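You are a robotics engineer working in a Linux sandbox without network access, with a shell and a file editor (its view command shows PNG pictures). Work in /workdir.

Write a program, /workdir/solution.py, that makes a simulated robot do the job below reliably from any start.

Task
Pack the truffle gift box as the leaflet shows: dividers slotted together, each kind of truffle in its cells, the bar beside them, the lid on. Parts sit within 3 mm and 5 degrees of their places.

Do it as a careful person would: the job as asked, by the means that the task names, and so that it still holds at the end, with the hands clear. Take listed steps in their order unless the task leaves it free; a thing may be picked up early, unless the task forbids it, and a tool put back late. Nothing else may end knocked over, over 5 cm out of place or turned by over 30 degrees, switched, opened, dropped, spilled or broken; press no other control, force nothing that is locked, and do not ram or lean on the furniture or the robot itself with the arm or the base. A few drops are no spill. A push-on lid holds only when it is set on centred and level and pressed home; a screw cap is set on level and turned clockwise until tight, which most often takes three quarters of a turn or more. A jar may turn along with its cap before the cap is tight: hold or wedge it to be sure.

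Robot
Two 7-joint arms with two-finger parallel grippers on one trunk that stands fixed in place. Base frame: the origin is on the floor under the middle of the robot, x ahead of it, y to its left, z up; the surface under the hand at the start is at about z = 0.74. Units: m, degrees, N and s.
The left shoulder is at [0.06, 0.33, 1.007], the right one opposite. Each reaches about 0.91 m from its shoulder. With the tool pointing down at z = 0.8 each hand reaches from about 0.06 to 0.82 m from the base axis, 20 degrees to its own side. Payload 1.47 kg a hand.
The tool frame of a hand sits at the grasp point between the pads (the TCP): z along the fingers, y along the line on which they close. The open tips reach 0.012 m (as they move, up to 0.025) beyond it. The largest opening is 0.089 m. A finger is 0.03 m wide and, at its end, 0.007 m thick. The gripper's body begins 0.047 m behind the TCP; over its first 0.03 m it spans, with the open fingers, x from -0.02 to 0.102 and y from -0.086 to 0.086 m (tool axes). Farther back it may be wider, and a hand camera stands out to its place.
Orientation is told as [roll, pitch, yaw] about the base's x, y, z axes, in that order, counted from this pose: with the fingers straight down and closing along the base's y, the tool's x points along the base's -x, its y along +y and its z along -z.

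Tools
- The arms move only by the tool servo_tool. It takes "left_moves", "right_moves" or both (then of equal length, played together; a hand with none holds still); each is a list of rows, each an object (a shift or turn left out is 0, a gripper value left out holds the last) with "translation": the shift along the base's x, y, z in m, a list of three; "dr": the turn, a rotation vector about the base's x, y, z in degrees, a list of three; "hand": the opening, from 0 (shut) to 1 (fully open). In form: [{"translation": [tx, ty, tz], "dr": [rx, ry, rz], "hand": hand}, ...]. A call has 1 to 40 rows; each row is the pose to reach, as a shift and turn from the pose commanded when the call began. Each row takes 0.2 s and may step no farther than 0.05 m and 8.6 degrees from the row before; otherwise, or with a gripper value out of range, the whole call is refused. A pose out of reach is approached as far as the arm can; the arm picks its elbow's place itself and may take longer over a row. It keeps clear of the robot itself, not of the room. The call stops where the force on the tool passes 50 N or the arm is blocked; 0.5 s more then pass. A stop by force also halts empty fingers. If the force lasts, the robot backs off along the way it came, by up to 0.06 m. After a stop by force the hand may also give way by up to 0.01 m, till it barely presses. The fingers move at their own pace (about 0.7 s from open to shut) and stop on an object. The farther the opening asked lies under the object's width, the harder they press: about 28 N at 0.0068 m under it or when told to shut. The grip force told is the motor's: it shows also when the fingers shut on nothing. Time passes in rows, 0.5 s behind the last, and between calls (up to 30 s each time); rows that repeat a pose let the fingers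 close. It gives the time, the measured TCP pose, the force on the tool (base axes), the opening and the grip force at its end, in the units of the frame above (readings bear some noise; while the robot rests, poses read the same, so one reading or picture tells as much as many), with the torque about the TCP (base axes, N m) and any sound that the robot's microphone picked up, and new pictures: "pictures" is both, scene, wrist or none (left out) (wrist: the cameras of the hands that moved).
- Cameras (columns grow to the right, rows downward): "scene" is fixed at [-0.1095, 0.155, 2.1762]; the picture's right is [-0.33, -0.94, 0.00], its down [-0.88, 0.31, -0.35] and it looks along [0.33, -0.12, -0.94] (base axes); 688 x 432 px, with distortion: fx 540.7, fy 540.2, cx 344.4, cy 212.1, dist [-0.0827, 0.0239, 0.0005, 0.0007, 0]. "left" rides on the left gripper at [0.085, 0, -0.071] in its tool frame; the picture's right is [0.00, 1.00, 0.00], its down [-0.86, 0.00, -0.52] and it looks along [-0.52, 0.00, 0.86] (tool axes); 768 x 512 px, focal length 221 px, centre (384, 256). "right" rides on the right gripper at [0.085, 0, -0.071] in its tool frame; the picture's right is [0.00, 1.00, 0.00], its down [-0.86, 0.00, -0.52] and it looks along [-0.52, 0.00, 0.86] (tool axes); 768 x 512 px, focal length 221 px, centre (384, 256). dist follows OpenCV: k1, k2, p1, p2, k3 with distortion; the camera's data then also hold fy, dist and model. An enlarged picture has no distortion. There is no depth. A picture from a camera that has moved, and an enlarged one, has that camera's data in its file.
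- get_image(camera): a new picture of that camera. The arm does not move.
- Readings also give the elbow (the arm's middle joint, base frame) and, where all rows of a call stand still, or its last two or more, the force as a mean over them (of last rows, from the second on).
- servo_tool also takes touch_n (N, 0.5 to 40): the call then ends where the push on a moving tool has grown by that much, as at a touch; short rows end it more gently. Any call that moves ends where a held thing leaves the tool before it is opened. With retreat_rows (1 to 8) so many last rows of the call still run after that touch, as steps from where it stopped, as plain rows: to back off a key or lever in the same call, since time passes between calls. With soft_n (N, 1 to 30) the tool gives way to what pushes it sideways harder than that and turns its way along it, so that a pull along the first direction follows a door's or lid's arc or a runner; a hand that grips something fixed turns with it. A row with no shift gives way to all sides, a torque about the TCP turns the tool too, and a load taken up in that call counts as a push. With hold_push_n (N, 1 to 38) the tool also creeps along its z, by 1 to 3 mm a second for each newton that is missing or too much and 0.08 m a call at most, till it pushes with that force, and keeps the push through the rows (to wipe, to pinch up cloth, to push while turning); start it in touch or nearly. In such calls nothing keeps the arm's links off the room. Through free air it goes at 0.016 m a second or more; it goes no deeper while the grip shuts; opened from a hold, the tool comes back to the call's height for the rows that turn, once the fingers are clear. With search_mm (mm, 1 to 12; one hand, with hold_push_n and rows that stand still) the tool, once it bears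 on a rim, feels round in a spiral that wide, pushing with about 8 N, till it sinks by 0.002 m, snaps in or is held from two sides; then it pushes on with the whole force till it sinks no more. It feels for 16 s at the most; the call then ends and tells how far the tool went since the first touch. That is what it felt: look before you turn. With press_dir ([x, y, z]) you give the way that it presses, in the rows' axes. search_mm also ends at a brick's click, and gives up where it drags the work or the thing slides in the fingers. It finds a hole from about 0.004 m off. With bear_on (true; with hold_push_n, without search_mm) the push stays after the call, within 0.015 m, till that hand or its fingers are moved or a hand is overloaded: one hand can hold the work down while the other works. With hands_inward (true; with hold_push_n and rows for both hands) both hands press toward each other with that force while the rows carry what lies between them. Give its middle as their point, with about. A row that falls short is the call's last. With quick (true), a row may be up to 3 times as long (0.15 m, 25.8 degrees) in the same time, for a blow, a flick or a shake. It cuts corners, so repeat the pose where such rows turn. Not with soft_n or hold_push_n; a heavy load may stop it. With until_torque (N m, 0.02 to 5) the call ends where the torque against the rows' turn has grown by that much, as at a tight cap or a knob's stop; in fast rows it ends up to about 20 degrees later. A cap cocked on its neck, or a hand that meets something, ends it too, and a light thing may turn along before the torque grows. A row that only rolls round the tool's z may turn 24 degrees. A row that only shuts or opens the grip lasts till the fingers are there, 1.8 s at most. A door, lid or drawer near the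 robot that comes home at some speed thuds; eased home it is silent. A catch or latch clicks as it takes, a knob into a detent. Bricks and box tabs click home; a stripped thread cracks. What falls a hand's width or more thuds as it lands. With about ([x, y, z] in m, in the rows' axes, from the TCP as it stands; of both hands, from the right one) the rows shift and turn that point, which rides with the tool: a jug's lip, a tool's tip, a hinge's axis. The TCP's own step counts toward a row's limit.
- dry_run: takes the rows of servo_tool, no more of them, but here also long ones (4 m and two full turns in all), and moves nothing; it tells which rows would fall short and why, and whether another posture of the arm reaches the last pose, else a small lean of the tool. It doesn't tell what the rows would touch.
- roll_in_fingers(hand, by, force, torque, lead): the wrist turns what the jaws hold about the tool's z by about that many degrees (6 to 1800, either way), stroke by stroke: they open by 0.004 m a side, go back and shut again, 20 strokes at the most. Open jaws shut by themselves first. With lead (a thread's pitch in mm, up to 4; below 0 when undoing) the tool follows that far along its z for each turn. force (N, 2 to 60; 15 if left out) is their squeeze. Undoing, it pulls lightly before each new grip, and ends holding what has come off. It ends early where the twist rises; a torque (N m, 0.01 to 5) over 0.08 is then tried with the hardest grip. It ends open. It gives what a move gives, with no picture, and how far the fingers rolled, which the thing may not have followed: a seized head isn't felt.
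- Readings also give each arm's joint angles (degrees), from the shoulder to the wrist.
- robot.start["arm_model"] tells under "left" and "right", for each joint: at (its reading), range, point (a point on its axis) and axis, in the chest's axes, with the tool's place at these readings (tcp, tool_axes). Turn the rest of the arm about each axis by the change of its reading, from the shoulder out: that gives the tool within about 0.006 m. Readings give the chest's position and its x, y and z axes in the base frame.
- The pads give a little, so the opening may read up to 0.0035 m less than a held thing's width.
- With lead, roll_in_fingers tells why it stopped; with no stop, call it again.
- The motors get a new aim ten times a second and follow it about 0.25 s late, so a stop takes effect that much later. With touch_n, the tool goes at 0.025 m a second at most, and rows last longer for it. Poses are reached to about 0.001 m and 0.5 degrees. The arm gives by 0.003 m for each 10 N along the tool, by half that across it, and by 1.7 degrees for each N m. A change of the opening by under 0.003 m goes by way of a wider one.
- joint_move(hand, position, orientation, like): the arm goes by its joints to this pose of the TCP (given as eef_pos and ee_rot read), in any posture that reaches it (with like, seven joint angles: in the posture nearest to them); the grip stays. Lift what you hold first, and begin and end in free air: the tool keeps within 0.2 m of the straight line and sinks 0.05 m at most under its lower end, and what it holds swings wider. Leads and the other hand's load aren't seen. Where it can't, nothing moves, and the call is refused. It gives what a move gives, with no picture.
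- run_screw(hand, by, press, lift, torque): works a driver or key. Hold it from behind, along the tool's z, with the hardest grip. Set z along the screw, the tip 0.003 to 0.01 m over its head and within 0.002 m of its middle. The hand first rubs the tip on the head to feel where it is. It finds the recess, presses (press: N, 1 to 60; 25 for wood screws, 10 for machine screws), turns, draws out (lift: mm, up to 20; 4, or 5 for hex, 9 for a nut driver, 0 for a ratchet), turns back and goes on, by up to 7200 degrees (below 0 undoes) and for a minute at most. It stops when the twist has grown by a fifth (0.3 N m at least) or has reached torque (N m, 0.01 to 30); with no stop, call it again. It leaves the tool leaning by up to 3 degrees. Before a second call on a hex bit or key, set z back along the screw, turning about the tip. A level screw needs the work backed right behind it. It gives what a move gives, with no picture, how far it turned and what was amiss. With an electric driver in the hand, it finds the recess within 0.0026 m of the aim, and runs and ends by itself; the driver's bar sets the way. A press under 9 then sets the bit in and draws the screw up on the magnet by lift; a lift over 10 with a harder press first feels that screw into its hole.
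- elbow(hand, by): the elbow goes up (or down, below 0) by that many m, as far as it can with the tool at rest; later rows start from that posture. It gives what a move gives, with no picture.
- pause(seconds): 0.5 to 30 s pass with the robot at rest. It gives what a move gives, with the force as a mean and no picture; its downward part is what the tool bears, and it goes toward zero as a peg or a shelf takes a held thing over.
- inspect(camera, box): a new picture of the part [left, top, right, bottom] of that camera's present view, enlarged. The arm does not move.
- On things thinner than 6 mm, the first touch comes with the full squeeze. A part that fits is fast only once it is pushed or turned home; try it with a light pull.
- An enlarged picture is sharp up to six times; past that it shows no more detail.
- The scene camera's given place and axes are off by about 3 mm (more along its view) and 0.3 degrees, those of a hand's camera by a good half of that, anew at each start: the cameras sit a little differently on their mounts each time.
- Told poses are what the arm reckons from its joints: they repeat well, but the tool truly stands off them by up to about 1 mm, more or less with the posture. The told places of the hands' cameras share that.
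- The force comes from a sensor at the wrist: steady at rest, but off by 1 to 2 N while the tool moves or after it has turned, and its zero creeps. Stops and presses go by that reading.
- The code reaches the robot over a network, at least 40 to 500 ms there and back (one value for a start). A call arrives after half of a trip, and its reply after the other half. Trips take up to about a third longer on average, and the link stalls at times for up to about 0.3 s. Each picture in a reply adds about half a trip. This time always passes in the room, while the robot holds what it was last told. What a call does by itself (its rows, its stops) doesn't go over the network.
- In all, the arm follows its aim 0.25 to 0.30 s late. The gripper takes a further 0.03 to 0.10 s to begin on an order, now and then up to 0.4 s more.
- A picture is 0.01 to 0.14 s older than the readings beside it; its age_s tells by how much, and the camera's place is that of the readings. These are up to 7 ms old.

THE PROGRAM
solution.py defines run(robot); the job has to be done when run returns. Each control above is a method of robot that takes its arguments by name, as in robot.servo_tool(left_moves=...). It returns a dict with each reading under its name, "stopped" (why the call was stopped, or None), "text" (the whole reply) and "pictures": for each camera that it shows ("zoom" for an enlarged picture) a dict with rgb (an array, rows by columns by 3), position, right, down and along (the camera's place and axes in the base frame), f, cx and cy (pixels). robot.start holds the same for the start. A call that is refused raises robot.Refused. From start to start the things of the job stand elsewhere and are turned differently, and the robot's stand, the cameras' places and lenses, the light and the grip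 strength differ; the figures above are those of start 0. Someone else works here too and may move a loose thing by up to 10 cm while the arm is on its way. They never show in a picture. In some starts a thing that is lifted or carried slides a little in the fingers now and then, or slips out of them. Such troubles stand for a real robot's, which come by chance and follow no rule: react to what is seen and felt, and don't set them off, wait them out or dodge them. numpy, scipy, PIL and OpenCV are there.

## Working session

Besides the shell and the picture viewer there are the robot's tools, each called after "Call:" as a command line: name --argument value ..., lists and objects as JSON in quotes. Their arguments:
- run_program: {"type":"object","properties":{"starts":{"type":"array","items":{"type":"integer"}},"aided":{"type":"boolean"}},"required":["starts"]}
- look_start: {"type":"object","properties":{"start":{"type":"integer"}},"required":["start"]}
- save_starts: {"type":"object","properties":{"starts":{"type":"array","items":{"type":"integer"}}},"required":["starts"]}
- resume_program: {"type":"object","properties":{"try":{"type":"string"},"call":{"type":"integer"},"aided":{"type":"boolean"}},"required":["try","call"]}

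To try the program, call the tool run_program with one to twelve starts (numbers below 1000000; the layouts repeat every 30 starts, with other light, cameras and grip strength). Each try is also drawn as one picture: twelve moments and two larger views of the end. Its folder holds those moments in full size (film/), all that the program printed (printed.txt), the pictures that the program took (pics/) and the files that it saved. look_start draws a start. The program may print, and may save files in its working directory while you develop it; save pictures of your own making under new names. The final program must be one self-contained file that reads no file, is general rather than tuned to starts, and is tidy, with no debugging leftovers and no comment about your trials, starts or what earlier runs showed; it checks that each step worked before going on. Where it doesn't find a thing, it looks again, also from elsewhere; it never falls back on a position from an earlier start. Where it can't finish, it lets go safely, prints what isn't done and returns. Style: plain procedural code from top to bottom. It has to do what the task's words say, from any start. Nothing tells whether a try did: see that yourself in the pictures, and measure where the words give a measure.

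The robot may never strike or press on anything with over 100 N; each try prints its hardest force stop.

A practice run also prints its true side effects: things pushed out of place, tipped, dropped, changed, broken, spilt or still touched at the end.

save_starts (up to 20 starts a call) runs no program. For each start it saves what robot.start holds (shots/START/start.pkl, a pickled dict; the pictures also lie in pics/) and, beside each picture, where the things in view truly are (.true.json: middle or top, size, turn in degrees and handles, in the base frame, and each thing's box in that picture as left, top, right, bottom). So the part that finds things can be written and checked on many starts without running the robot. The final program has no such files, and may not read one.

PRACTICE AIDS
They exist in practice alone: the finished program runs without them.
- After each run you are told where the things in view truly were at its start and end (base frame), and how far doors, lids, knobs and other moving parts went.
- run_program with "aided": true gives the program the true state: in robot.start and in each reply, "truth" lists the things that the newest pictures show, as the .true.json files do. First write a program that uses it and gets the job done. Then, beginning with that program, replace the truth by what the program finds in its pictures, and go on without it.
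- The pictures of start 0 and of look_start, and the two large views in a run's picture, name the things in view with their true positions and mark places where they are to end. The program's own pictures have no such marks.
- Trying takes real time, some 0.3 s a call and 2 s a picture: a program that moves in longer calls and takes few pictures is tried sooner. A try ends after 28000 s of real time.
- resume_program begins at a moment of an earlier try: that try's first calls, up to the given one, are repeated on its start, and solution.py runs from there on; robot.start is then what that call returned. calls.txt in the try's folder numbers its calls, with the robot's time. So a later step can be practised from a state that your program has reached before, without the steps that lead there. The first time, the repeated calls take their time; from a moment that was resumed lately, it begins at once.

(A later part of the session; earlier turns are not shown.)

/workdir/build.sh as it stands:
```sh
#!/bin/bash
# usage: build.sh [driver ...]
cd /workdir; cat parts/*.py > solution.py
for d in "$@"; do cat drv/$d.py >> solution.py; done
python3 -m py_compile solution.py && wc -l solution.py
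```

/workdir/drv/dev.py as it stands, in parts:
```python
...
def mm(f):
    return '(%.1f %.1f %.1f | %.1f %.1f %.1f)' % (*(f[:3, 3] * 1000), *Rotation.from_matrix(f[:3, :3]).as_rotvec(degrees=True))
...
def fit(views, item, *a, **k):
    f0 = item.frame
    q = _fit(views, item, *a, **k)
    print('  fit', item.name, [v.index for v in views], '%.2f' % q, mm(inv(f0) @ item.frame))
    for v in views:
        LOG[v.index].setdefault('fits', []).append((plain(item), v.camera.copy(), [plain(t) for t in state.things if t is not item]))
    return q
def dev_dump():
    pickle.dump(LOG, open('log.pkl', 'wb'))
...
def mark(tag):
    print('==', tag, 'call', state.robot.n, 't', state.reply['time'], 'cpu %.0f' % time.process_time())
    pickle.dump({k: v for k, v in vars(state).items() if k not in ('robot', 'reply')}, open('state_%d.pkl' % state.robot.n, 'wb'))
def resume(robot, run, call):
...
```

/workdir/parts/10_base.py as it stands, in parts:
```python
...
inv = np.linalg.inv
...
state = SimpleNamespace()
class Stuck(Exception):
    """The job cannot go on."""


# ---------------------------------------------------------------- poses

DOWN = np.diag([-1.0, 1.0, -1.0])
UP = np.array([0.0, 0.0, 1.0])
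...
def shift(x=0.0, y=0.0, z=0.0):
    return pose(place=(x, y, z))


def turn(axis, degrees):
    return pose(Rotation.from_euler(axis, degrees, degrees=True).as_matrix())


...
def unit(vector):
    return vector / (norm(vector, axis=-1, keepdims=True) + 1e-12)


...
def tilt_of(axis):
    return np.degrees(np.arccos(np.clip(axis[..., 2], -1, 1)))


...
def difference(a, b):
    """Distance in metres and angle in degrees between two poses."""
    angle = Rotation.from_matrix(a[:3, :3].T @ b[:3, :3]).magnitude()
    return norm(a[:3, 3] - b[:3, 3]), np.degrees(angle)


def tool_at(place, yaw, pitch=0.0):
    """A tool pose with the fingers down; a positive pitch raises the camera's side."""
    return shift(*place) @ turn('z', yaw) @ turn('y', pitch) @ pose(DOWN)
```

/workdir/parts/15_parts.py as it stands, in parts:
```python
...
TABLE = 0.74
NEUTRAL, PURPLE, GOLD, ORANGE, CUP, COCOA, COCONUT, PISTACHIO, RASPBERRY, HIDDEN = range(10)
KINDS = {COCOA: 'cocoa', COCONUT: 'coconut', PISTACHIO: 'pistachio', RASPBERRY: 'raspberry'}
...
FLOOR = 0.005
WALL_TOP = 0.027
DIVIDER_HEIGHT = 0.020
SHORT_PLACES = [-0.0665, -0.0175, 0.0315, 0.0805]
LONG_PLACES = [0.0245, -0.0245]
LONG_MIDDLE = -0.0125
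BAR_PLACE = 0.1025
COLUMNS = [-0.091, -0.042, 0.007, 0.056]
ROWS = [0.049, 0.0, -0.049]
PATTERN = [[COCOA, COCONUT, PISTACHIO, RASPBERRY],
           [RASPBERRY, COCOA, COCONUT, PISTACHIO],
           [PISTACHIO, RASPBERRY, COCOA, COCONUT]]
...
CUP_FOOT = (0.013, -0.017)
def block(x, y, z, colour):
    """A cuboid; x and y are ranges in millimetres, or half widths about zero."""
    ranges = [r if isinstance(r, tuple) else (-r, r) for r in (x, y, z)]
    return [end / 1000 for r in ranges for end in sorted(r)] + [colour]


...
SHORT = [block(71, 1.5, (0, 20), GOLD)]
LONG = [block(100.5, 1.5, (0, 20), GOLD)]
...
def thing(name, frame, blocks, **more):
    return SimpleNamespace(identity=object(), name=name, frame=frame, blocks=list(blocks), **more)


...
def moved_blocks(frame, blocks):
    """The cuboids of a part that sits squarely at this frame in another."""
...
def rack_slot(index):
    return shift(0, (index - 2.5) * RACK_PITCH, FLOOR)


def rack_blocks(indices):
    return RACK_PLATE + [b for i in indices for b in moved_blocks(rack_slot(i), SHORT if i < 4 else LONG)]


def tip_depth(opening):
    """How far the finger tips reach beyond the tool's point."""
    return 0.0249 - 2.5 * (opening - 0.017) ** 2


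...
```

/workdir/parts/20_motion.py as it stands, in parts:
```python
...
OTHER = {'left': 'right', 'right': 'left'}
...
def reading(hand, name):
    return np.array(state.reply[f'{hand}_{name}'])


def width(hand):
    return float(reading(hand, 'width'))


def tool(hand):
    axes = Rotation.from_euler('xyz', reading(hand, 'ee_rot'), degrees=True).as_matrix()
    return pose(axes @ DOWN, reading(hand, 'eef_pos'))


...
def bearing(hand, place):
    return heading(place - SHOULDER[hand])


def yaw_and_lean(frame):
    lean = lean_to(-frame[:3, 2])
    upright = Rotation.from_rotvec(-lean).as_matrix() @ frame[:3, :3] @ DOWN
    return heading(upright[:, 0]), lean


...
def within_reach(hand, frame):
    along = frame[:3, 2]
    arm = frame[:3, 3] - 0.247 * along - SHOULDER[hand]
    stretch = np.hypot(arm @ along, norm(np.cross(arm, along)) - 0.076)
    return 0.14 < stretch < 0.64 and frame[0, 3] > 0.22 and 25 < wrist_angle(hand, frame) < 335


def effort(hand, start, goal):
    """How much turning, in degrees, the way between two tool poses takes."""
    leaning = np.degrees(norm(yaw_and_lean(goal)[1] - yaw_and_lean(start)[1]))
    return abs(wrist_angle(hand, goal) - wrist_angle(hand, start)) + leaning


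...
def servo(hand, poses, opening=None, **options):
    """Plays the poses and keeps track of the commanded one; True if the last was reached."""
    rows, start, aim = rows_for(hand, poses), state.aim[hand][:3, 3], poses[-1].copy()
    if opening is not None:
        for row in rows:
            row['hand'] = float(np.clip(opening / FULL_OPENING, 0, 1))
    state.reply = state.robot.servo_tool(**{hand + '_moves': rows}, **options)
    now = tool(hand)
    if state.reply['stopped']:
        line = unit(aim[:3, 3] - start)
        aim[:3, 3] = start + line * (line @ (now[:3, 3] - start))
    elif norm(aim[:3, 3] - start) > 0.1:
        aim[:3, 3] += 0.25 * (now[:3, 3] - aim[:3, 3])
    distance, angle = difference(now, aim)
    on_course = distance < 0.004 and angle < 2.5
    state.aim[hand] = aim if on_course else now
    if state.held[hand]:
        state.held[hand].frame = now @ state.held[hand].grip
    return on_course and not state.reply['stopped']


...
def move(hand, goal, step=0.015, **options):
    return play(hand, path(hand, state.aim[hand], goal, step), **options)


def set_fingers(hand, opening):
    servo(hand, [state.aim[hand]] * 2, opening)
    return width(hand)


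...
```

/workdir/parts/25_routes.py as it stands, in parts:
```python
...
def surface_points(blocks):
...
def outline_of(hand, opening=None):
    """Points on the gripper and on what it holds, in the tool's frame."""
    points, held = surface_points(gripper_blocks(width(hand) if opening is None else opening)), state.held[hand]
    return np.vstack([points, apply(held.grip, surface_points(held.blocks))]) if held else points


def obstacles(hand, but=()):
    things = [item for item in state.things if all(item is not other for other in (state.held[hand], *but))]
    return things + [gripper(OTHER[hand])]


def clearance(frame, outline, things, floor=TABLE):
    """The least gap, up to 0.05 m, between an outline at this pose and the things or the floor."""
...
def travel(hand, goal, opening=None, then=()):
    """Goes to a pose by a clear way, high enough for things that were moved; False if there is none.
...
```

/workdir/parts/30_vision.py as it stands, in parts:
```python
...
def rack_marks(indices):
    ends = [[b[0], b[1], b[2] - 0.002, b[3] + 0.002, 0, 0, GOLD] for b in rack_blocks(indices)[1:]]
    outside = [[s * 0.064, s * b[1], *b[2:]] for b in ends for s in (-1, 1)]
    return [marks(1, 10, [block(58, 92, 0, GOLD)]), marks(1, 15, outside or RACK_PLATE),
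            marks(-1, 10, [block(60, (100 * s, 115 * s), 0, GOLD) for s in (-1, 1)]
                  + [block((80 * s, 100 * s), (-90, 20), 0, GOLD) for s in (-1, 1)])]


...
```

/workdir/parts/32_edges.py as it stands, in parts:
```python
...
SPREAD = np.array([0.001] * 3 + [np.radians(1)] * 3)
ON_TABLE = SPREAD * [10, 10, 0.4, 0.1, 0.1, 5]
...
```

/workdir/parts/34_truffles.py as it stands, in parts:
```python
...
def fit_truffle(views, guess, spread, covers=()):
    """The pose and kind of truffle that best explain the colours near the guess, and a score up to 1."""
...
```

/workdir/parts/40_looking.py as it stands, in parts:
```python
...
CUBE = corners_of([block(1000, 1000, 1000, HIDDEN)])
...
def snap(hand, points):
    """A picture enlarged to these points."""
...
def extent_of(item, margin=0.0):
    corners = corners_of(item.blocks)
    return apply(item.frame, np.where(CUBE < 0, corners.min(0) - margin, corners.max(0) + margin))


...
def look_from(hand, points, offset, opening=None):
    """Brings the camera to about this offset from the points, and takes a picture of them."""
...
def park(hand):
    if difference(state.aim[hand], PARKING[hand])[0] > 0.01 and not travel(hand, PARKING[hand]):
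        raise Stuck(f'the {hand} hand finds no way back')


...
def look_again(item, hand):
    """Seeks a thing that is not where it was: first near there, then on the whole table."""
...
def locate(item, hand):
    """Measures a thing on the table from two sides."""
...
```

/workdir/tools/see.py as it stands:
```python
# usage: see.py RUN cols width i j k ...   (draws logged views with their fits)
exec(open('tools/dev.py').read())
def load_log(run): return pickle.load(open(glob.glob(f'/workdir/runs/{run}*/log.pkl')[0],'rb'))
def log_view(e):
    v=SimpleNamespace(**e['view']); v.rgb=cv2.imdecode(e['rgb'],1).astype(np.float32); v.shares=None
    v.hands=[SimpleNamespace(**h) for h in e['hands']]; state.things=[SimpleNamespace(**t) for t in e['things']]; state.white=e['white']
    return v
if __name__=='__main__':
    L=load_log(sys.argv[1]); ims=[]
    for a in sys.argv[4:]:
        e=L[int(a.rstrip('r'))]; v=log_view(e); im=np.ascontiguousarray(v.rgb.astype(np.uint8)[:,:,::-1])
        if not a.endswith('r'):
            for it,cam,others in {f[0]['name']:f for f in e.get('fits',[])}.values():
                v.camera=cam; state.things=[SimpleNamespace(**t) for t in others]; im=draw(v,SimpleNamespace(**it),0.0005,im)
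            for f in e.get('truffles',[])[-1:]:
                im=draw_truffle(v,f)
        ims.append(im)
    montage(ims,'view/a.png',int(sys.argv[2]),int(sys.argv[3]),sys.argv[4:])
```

View /workdir/view/a.png

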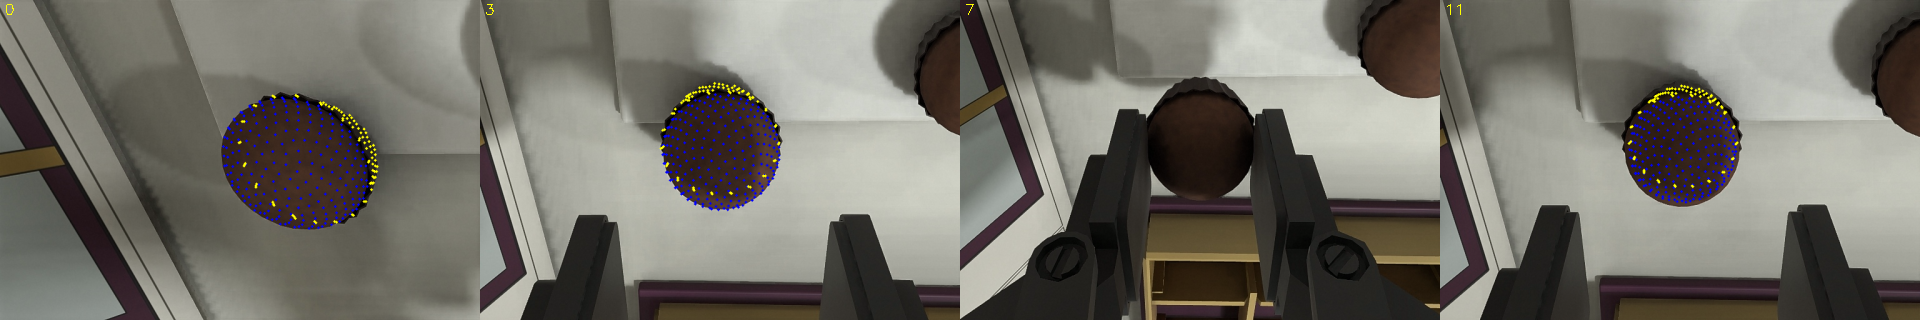

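```bash
cd /workdir && python3 - <<'E'
s=open('parts/10_base.py').read()
s=s.replace('''    """The job cannot go on."""
''','''    """The job cannot go on."""


class Dropped(Exception):
    """A held thing has left the fingers."""
''')
open('parts/10_base.py','w').write(s)
s=open('parts/20_motion.py').read()
s=s.replace('''    if state.held[hand]:
        state.held[hand].frame = now @ state.held[hand].grip
''','''    held = state.held[hand]
    if held:
        held.frame = now @ held.grip
        if reading(hand, 'grip_force') < 1.5 or width(hand) < 0.001:
            state.held[hand] = None
            raise Dropped(held.name)
''')
open('parts/20_motion.py','w').write(s)
E
cat > parts/45_handling.py <<'E'


# ---------------------------------------------------------------- picking and placing

def backed(frame, distance):
    return frame @ shift(z=-distance)


def raised(frame, height):
    return shift(z=height) @ frame


def lower(hand, goal, force, beyond=0.0):
    """Goes to the goal, or a little beyond, unless it touches first; returns how far it stayed short."""
    way = unit(goal[:3, 3] - state.aim[hand][:3, 3])
    move(hand, shift(*beyond * way) @ goal, step=0.004, touch_n=force)
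    return float((goal[:3, 3] - tool(hand)[:3, 3]) @ way)


def take_hold(hand, item):
    item.grip = inv(tool(hand)) @ item.frame
    state.held[hand] = item


def let_go(hand, opening):
    state.held[hand] = None
    set_fingers(hand, opening)


def approach(hand, base, grips, opening, height):
    """Brings the open hand over the best of these (cost, grip) on a thing; returns that grip, or None."""
    outline, things, options = outline_of(hand, opening), obstacles(hand, but=[base]), []
    for cost, grip in grips:
        goal = base.frame @ grip
        if within_reach(hand, goal) and within_reach(hand, backed(goal, height)):
            gap = min(clearance(backed(goal, back), outline, things) for back in (0, 0.012, height))
            if gap > 0.0005:
                options.append((cost + effort(hand, state.aim[hand], goal) + 40000 * max(0, 0.005 - gap), grip))
    for _, grip in sorted(options, key=lambda option: option[0])[:6]:
        if travel(hand, backed(base.frame @ grip, height), opening, then=[base.frame @ grip]):
            return grip
    return None


def still_there(hand, item):
    """A last look from over the grip; True if the thing has hardly moved."""
    before = item.frame
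    if fit([snap(hand, extent_of(item, 0.01))], item, ON_TABLE * 0.5, reach=0.004) < 0.55:
        item.frame = before
        locate(item, hand)
        return False
    distance, angle = difference(before, item.frame)
    return distance < 0.005 and angle < 3


def pick(hand, base, grips, opening, thickness):
    """Shuts the fingers on a thing by one of these (cost, grip); returns the grip."""
    for _ in range(5):
        grip = approach(hand, base, grips, opening, 0.035)
        if grip is None:
            raise Stuck(f'the {hand} hand cannot get at the {base.name}')
        if still_there(hand, base):
            goal = base.frame @ grip
            move(hand, backed(goal, 0.02))
            if lower(hand, goal, 5) < 0.002 and thickness[0] < set_fingers(hand, 0) < thickness[1]:
                return grip
            set_fingers(hand, opening)
            move(hand, backed(goal, 0.035))
    raise Stuck(f'the {hand} hand gets no hold on the {base.name}')


def seat_for(hand, seats, grip):
    """Of these seats in the box, the one that this grip can serve with the least turning, or None."""
    things = [item for item in state.things if item.name in ('leaflet', 'wall')]
    outline, usable = outline_of(hand), []
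    for seat in seats:
        goal = state.box.frame @ seat @ grip
        if all(within_reach(hand, raised(goal, z)) for z in (0, 0.05)) and clearance(goal, outline, things, 0) > 0.005:
            usable.append((effort(hand, state.aim[hand], goal), seat))
    return min(usable, key=lambda option: option[0])[1] if usable else None


def watch_box(hand):
    """Sets the idle hand's camera where it sees the box from the side."""
    side = 1 if hand == 'left' else -1
    view = look_from(hand, extent_of(state.box), np.array([-0.16, 0.24 * side, 0.2]), opening=0.004)
    state.watching = hand
    return view


def box_views(hand, points):
    """Pictures from the working and the watching hand, with the box measured in them; None if it has moved."""
    hands = [hand] + [state.watching] * (state.watching == OTHER[hand])
    views, before = [snap(h, points) for h in hands], state.box.frame
    if fit(views, state.box) > 0.55:
        return views
    state.box.frame = before
    look_again(state.box, hands[-1])
    if len(hands) > 1:
        watch_box(hands[-1])
    return None


def line_up(hand, item, seats, hover, spread):
    """Carries the held thing to just over a seat in the box and measures both there; returns the seat."""
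    for _ in range(6):
        seat = seat_for(hand, seats, inv(item.grip))
        if seat is None or not travel(hand, state.box.frame @ seat @ hover @ inv(item.grip)):
            raise Stuck(f'there is no way to the box with the {item.name}')
        views = box_views(hand, np.vstack([extent_of(state.box), extent_of(item, 0.01)]))
        if views and fit(views, item, spread) > 0.5:
            take_hold(hand, item)
            distance, angle = difference(item.frame, state.box.frame @ seat @ hover)
            if distance < 0.005 and angle < 2:
                return seat
    raise Stuck(f'the {item.name} cannot be lined up with the box')


def offset_in_box(hand, item, seat, spread):
    """How a thing that was let go stands against its seat, or None if it is not seen there."""
    views = box_views(hand, extent_of(state.box)) or box_views(hand, extent_of(state.box))
    item.frame = state.box.frame @ seat
    if views and fit(views, item, spread) > 0.5:
        return inv(state.box.frame @ seat) @ item.frame
    return None


def join_box(item, seat, blocks):
    state.things.remove(item)
    state.box.blocks += moved_blocks(seat, blocks)
E
cat > parts/52_dividers.py <<'E'


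# ---------------------------------------------------------------- dividers

DIVIDER_OPENING = 0.013
HELD_DIVIDER = SPREAD * [3, 0.4, 2, 0.7, 3, 0.4]
NUDGES = ((0, 0), (0, 0), (0.001, 0), (-0.001, 0), (0, 0.0012), (0, -0.0012))


def divider_seats(index):
    """Where a divider belongs in the box; a short one fits either way round."""
    if index < 4:
        return [shift(SHORT_PLACES[index], 0, FLOOR) @ turn('z', yaw) for yaw in (90, -90)]
    return [shift(LONG_MIDDLE, LONG_PLACES[index - 4], FLOOR)]


def edge_grip(along, top, depth, yaw, roll=0):
    """A grip on the top edge of a flat thing; a rolled hand turns the thing square as it shuts."""
    return shift(along, 0, top - depth / 2) @ turn('x', roll) @ tool_at((0, 0, tip_depth(0.01) - depth / 2), yaw)


def pick_divider(hand, index):
    rack, slot = state.rack, rack_slot(index)
    along = 0 if index < 4 else COLUMNS[2] - LONG_MIDDLE
    square = {yaw: edge_grip(along, DIVIDER_HEIGHT, 0.01, yaw) for yaw in (0, 180)}
    grips = [(100 * abs(roll), slot @ edge_grip(along, DIVIDER_HEIGHT, 0.01, yaw, roll))
             for yaw in square if seat_for(hand, divider_seats(index), square[yaw]) is not None
             for roll in range(-24, 25, 2)]
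    grip = pick(hand, rack, grips, DIVIDER_OPENING, (0.001, 0.005))
    yaw = min(square, key=lambda yaw: difference(slot @ square[yaw], grip)[1])
    divider = thing('divider', tool(hand) @ inv(square[yaw]), SHORT if index < 4 else LONG)
    state.things.append(divider)
    take_hold(hand, divider)
    rack.blocks, rack.marks = rack_blocks(range(index + 1, 6)), rack_marks(range(index + 1, 6))
    move(hand, backed(state.aim[hand], 0.03), step=0.006)
    return divider


def insert_divider(hand, index, divider):
    for nudge in NUDGES:
        seat = line_up(hand, divider, divider_seats(index), shift(0, 0.014, 0.036), HELD_DIVIDER)
        goal = state.box.frame @ seat @ shift(*nudge) @ inv(divider.grip)
        move(hand, raised(goal, 0.026), step=0.006)
        if lower(hand, goal, 8, beyond=0.003) < 0.002:
            let_go(hand, DIVIDER_OPENING)
            move(hand, raised(goal, 0.04))
            offset = offset_in_box(hand, divider, seat, SPREAD * [0.3, 1, 2, 2, 3, 1])
            join_box(divider, seat, divider.blocks)
            return offset
        move(hand, raised(goal, 0.036), step=0.006)
    raise Stuck('a divider does not go in')
E
cat > parts/54_truffles.py <<'E'


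# ---------------------------------------------------------------- truffles

TRUFFLE_OPENING = 0.040
TRUFFLE_SQUEEZE = 0.028
TRUFFLE_SIDES = ([-0.08, -0.04, 0.15], [0.01, 0.08, 0.15])
SEATED = FLOOR - CUP_FOOT[1]


def leaflet_cover():
    return [item for item in state.things if item.name == 'leaflet']


def update_truffle(truffle, views, spread):
    """Fits the truffle to the views; True if there is one."""
    score, frame, kind = fit_truffle(views, truffle.frame[:3, 3], spread, leaflet_cover())
    if score < 0.2 or not 0.011 < frame[2, 3] - TABLE < 0.06:
        return False
    truffle.frame, truffle.kind = frame if tilt_of(frame[:3, 2]) > 10 else shift(*frame[:3, 3]), kind
    return True


def truffle_grips(truffle):
    """Grips by the finger tips on the ball, just above the paper cup."""
    grips = []
    for high, lean, yaw in itertools.product((0.002, 0.004, 0.006), (0, 6, 12, 20), range(0, 360, 15)):
        outward = turn('z', bearing('right', truffle.frame[:3, 3]))
        leaning = outward @ turn('y', -lean) @ inv(outward)
        grips.append((100000 * high + 40 * lean, leaning @ tool_at((0, 0, tip_depth(0.031) + high), yaw)))
    return grips


def pick_truffle(hand, truffle, kind):
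    """True if it is held; otherwise the truffle's record is put right."""
    views = [look_from(hand, extent_of(truffle, 0.012), side, TRUFFLE_OPENING) for side in TRUFFLE_SIDES]
    if not update_truffle(truffle, views, [0.005, 0.005, 0.004]):
        state.things.remove(truffle)
        return False
    if truffle.kind != kind or tilt_of(truffle.frame[:3, 2]) > 30:
        return False
    grip = approach(hand, truffle, truffle_grips(truffle), TRUFFLE_OPENING, 0.04)
    if grip is None:
        raise Stuck('a truffle cannot be got at')
    before, goal = truffle.frame, truffle.frame @ grip
    last = snap(hand, extent_of(truffle, 0.012))
    if not update_truffle(truffle, [last], [0.003, 0.003, 0.0002]) or difference(before, truffle.frame)[0] > 0.003:
        return False
    truffle.frame = before
    update_truffle(truffle, [last] + views, [0.002] * 3)
    goal[:3, 3] += truffle.frame[:3, 3] - before[:3, 3]
    move(hand, backed(goal, 0.018))
    if lower(hand, goal, 4) < 0.002:
        set_fingers(hand, TRUFFLE_SQUEEZE)
        if reading(hand, 'grip_force') < 8:
            set_fingers(hand, width(hand) - 0.004)
        if width(hand) > 0.025 and reading(hand, 'grip_force') > 5:
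            take_hold(hand, truffle)
            move(hand, raised(goal, 0.03), step=0.008)
            return True
    set_fingers(hand, TRUFFLE_OPENING)
    move(hand, backed(goal, 0.04))
    return False


def set_in_cell(hand, truffle, cell):
    """Lowers the held truffle into its cell as far as the fingers can open there, and lets it go."""
    box = state.box
    grip, outline = inv(truffle.grip), outline_of(hand, 0.036)[:-len(surface_points(truffle.blocks))]
    squared = turn('z', -yaw_and_lean(grip)[0])
    for _ in range(4):
        seats = [cell @ turn('z', yaw) @ squared for yaw in range(0, 360, 90)]
        seats = [next(raised(seat, z) for z in np.arange(0.0005, 0.03, 0.0005)
                      if clearance(box.frame @ raised(seat, z) @ grip, outline, [box]) > 0.0008) for seat in seats]
        lowest = min(seat[2, 3] for seat in seats)
        seat = seat_for(hand, [seat for seat in seats if seat[2, 3] < lowest + 0.001], grip)
        seat = seat_for(hand, seats, grip) if seat is None else seat
        if seat is None or not travel(hand, raised(box.frame @ seat @ grip, 0.038)):
            raise Stuck('there is no way to a cell')
        before = box.frame
        if box_views(hand, extent_of(box)) and difference(before, box.frame)[0] < 0.005:
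            goal = box.frame @ seat @ grip
            move(hand, raised(goal, 0.026))
            print('short', lower(hand, goal, 4), seat[2,3]-SEATED)
            let_go(hand, 0.036)
            move(hand, raised(goal, 0.03))
            truffle.frame = box.frame @ cell
            return
    raise Stuck('the box cannot be measured')


def pack_truffle(hand, kind, row, column):
    cell = shift(COLUMNS[column], ROWS[row], SEATED)
    for _ in range(8):
        loose = [item for item in state.things if item.name == 'truffle' and item.kind == kind]
        truffle = min(loose, key=lambda item: tilt_of(item.frame[:3, 2]))
        if pick_truffle(hand, truffle, kind):
            set_in_cell(hand, truffle, cell)
            view = look_from(hand, truffle.frame[:3, 3] + CUBE * [0.05, 0.05, 0.017], [0, 0, 0.14])
            fit([view], state.box, ON_TABLE * 0.3, reach=0.002)
            truffle.frame = state.box.frame @ cell
            update_truffle(truffle, [view], [0.003, 0.003, 0.0003])
            print('cell', row, column, mm(inv(state.box.frame @ cell) @ truffle.frame))
            join_box(truffle, cell, [block(13, 13, (-17, 14), HIDDEN)])
            return
E
cat > parts/56_bar_lid.py <<'E'


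# ---------------------------------------------------------------- bar and lid

BAR_OPENING = 0.032
BAR_SEATS = [shift(BAR_PLACE, 0, FLOOR) @ turn('z', yaw) for yaw in (90, -90)]
LID_SEATS = [shift(z=FLOOR) @ turn('z', yaw) for yaw in (0, 180)]


def pack_bar(hand):
    bar = state.bar
    locate(bar, hand)
    squares = [(along, yaw) for along in (0, 0.015, -0.015, 0.03, -0.03, 0.042, -0.042) for yaw in (0, 180)
               if seat_for(hand, BAR_SEATS, edge_grip(along, 0.027, 0.007, yaw)) is not None]
    grips = [(60 * abs(roll) + 15000 * abs(along), edge_grip(along, 0.027, 0.007, yaw, roll))
             for along, yaw in squares for roll in range(-16, 17, 4)]
    grip = pick(hand, bar, grips, BAR_OPENING, (0.015, 0.022))
    bar.frame = tool(hand) @ inv(edge_grip(grip[0, 3], 0.027, 0.007, 90 + 90 * np.sign(grip[0, 0])))
    take_hold(hand, bar)
    move(hand, raised(state.aim[hand], 0.03), step=0.008)
    watch_box(OTHER[hand])
    seat = line_up(hand, bar, BAR_SEATS, shift(z=0.042), SPREAD * [2, 0.4, 2, 2, 3, 0.5])
    goal = state.box.frame @ seat @ inv(bar.grip)
    goal[2, 3] = max(goal[2, 3], TABLE + WALL_TOP + tip_depth(0.02) + 0.0008)
    move(hand, raised(goal, 0.03))
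    print('short', lower(hand, goal, 5))
    let_go(hand, 0.026)
    move(hand, raised(goal, 0.04))
    offset = offset_in_box(hand, bar, seat, SPREAD * [3, 3, 1, 2, 1, 3])
    join_box(bar, seat, bar.blocks)
    return offset


def close_lid(hand):
    lid = state.lid
    locate(lid, hand)
    grips = [tool_at((0, 0, 0.0415 + tip_depth(0.03)), yaw) for yaw in range(0, 360, 90)]
    pick(hand, lid, [(0, grip) for grip in grips if seat_for(hand, LID_SEATS, grip) is not None], 0.05, (0.01, 0.04))
    take_hold(hand, lid)
    print('bow', width(hand))
    move(hand, raised(state.aim[hand], 0.04), step=0.008)
    print('lifted', reading(hand, 'wrist_force'), reading(hand, 'ft_torque'), width(hand))
    watch_box(OTHER[hand])
    seat = line_up(hand, lid, LID_SEATS, shift(z=0.04), SPREAD * [2, 2, 2, 3, 3, 3])
    goal = state.box.frame @ seat @ inv(lid.grip)
    move(hand, raised(goal, 0.027))
    for z in (0.02, 0.015, 0.01, 0.005, 0.002, 0, -0.002, -0.004, -0.006):
        print(z, lower(hand, raised(goal, z), 20), reading(hand, 'wrist_force'), reading(hand, 'ft_torque'), state.reply['stopped'], [l for l in state.reply['text'].split('\n') if 'sound' in l or 'hear' in l])
    let_go(hand, 0.05)
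    move(hand, raised(goal, 0.05))
    return offset_in_box(hand, lid, seat, SPREAD * [2, 2, 3, 2, 2, 2])
E
cat > drv/e6.py <<'E'
def run(robot):
    try:
        resume(robot, '014', 176)
        park('left'); state.watching=None
        for kind in KINDS:
            for row in range(3):
                mark(f'truffle {kind} {row}')
                pack_truffle('right', kind, row, PATTERN[row].index(kind))
        mark('bar'); print(mm(pack_bar('right')))
        park('right')
        mark('lid'); print(mm(close_lid('left')))
        mark('done')
    finally:
        dev_dump()
E
./build.sh dev e6
```

```text
1280 solution.py
```

Call:
resume_program --try "014_start0" --call 176

```text
start 0: the program crashed; ended at 564 s after 190 calls; force stops 0; side effects: none; picture: runs/016_start0/film.png
truly, at the start (base frame, m): gift box middle [0.428, 0.042, 0.753], turned -92.0 degrees; short card divider middle [0.529, 0.298, 0.755], turned -71.0 degrees; short card divider middle [0.56, 0.308, 0.755], turned -71.0 degrees; short card divider middle [0.591, 0.319, 0.755], turned -71.0 degrees; short card divider middle [0.623, 0.329, 0.755], turned -71.0 degrees; long card divider middle [0.654, 0.339, 0.755], turned -71.0 degrees; long card divider middle [0.685, 0.349, 0.755], turned -71.0 degrees; cocoa truffle middle [0.303, -0.117, 0.756], turned 0.0 degrees; cocoa truffle middle [0.407, -0.174, 0.762], turned 47.0 degrees; cocoa truffle middle [0.475, -0.153, 0.762], turned 3.0 degrees; coconut truffle middle [0.276, -0.238, 0.756], turned -112.0 degrees; coconut truffle middle [0.397, -0.263, 0.762], turned 150.0 degrees; coconut truffle middle [0.47, -0.237, 0.762], turned 22.0 degrees; pistachio truffle middle [0.295, -0.357, 0.76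], turned 22.0 degrees; pistachio truffle middle [0.405, -0.317, 0.762], turned -90.0 degrees; pistachio truffle middle [0.469, -0.317, 0.762], turned -90.0 degrees
truly, at the end (base frame, m): gift box middle [0.428, 0.04, 0.753], turned -92.0 degrees; short card divider middle [0.431, 0.107, 0.755], turned 178.0 degrees; short card divider middle [0.429, 0.058, 0.755], turned 178.0 degrees; short card divider middle [0.427, 0.009, 0.755], turned 178.0 degrees; short card divider middle [0.426, -0.04, 0.755], turned 178.0 degrees; long card divider middle [0.454, 0.051, 0.755], turned -92.0 degrees; long card divider middle [0.405, 0.053, 0.755], turned -92.0 degrees; cocoa truffle middle [0.379, 0.034, 0.761], turned 13.0 degrees; cocoa truffle middle [0.48, 0.13, 0.761], turned 60.0 degrees; cocoa truffle middle [0.43, 0.082, 0.761], turned 14.0 degrees; coconut truffle middle [0.378, -0.015, 0.761], turned -83.0 degrees; coconut truffle middle [0.479, 0.079, 0.761], turned 163.0 degrees; coconut truffle middle [0.427, 0.033, 0.761], turned 36.0 degrees; pistachio truffle middle [0.295, -0.357, 0.76], turned 22.0 degrees; pistachio truffle middle [0.446, -0.234, 0.762], turned -95.0 degrees; pistachio truffle middle [0.477, 0.032, 0.761], turned -77.0 degrees
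ffle [22, 20, 21] coconut 0.41 [ 471.5 -237.7  764.8] [ 0.1 -0.6 -0.3] tilt 2
  fit box [23] 0.90 (0.6 0.3 0.2 | 0.1 -0.1 -0.0)
short -0.00027730217613996345 0.0015000000000000013
  fit box [24] 0.93 (-0.5 0.0 0.3 | -0.0 0.0 0.2)
  truffle [24] coconut 0.29 [428.4  33.3 762.1] [-0.7 -0.4 -1.9] tilt 47
cell 1 2 (0.4 -0.7 -1.9 | 15.3 -48.5 86.4)
== truffle 6 2 call 298 t 467.9 cpu 20
  truffle [25, 26] coconut 0.54 [ 277.4 -238.9  758.1] [-4.6  0.1 -1.9] tilt 2
  truffle [27] coconut 0.47 [ 277.2 -238.7  757.1] [-0.2  0.2 -1. ] tilt 2
  truffle [27, 25, 26] coconut 0.51 [ 277.3 -239.   757.7] [-0.1 -0.1 -0.4] tilt 2
  fit box [28] 0.85 (0.3 -1.7 -2.4 | -0.3 -0.3 -0.1)
short 0.0002982557215876675 0.0019999999999999983
  fit box [29] 0.86 (-0.1 -0.1 0.7 | -0.0 -0.1 -0.1)
  truffle [29] coconut 0.33 [376.6 -13.1 759. ] [-0.2  0.7 -3.5] tilt 30
cell 2 3 (-0.7 -0.3 -3.5 | -3.8 -32.8 89.6)
== truffle 7 0 call 322 t 500.6 cpu 24
  truffle [30, 31] pistachio 0.76 [ 405.9 -317.7  764.3] [-2.1 -0.7  4.3] tilt 8
  truffle [32] coconut -0.25 [ 391.3 -269.3  762.6] [-14.6  48.4  -1.7] tilt 21
  truffle [33, 34] pistachio -0.07 [ 463.8 -338.   763.1] [ 57.8 -20.3  -1.2] tilt 30
  truffle [35, 36] pistachio 0.76 [ 469.6 -317.6  764.1] [-1.4 -0.6  4.1] tilt 8
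  truffle [37] pistachio 0.71 [ 469.8 -317.7  763.1] [ 0.2 -0.  -0.9] tilt 3
  truffle [37, 35, 36] pistachio 0.71 [ 469.8 -317.7  763.8] [ 0.2 -0.1 -0.3] tilt 1
  fit box [38] 0.85 (0.7 1.2 0.6 | 0.2 0.0 0.1)
short 0.0002268949548544393 0.0015000000000000013
  fit box [39] 0.81 (-0.7 -0.1 0.3 | 0.0 0.0 0.1)
  truffle [39] pistachio 0.72 [476.4  31.7 763.2] [-0.9 -0.4 -0.6] tilt 15
cell 0 2 (0.4 -0.9 -0.6 | -6.6 15.8 91.1)
== truffle 7 1 call 360 t 553.4 cpu 30
  truffle [40, 41] pistachio 0.78 [ 295.6 -359.1  759.3] [-1.4 -0.1 -0.7] tilt 18
Traceback (most recent call last):
  File "solution.py", line 1274, in run
    pack_truffle('right', kind, row, PATTERN[row].index(kind))
    ~~~~~~~~~~~~^^^^^^^^^^^^^^^^^^^^^^^^^^^^^^^^^^^^^^^^^^^^^^
  File "solution.py", line 1147, in pack_truffle
    if pick_truffle(hand, truffle, kind):
       ~~~~~~~~~~~~^^^^^^^^^^^^^^^^^^^^^
  File "solution.py", line 1094, in pick_truffle
    raise Stuck('a truffle cannot be got at')
<run_path>.Stuck: a truffle cannot be got at
```

```bash
cd /workdir && grep -c . runs/016_start0/printed.txt; grep "fit box\|^cell\|short" runs/016_start0/printed.txt | cut -c1-90; python3 tools/see.py 016 3 640 23 24 28 29 38 39
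```

```text
82
  fit box [3] 0.91 (-0.2 -0.6 -1.5 | 0.2 0.1 0.1)
short 0.0001293154724161473 0.0034999999999999996
  fit box [4] 0.79 (-0.5 0.0 0.3 | -0.0 0.0 0.2)
cell 0 0 (0.0 -0.3 -0.3 | -0.2 0.4 91.6)
  fit box [8] 0.93 (0.4 -0.2 -0.0 | 0.0 0.1 -0.1)
short 0.0004832180948756813 0.0015000000000000013
  fit box [9] 0.86 (-0.9 0.5 0.2 | -0.0 -0.0 0.2)
cell 1 1 (0.3 0.4 -2.2 | -0.2 0.4 91.6)
  fit box [13] 0.88 (0.7 -0.6 0.3 | -0.1 -0.2 -0.2)
short 0.00034402740618919773 0.0019999999999999983
  fit box [14] 0.87 (-0.6 0.5 0.3 | -0.0 -0.0 -0.0)
cell 2 2 (0.7 0.2 -1.8 | -0.0 0.5 91.8)
  fit box [18] 0.92 (0.5 1.5 1.0 | 0.4 0.2 -0.0)
short -0.0004676062047995763 0.0015000000000000013
  fit box [19] 0.94 (-0.6 -0.3 0.2 | -0.0 0.0 -0.0)
cell 0 1 (0.0 -0.3 -1.7 | -2.3 -25.6 90.6)
  fit box [23] 0.90 (0.6 0.3 0.2 | 0.1 -0.1 -0.0)
short -0.00027730217613996345 0.0015000000000000013
  fit box [24] 0.93 (-0.5 0.0 0.3 | -0.0 0.0 0.2)
cell 1 2 (0.4 -0.7 -1.9 | 15.3 -48.5 86.4)
  fit box [28] 0.85 (0.3 -1.7 -2.4 | -0.3 -0.3 -0.1)
short 0.0002982557215876675 0.0019999999999999983
  fit box [29] 0.86 (-0.1 -0.1 0.7 | -0.0 -0.1 -0.1)
cell 2 3 (-0.7 -0.3 -3.5 | -3.8 -32.8 89.6)
  fit box [38] 0.85 (0.7 1.2 0.6 | 0.2 0.0 0.1)
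short 0.0002268949548544393 0.0015000000000000013
  fit box [39] 0.81 (-0.7 -0.1 0.3 | 0.0 0.0 0.1)
cell 0 2 (0.4 -0.9 -0.6 | -6.6 15.8 91.1)
```

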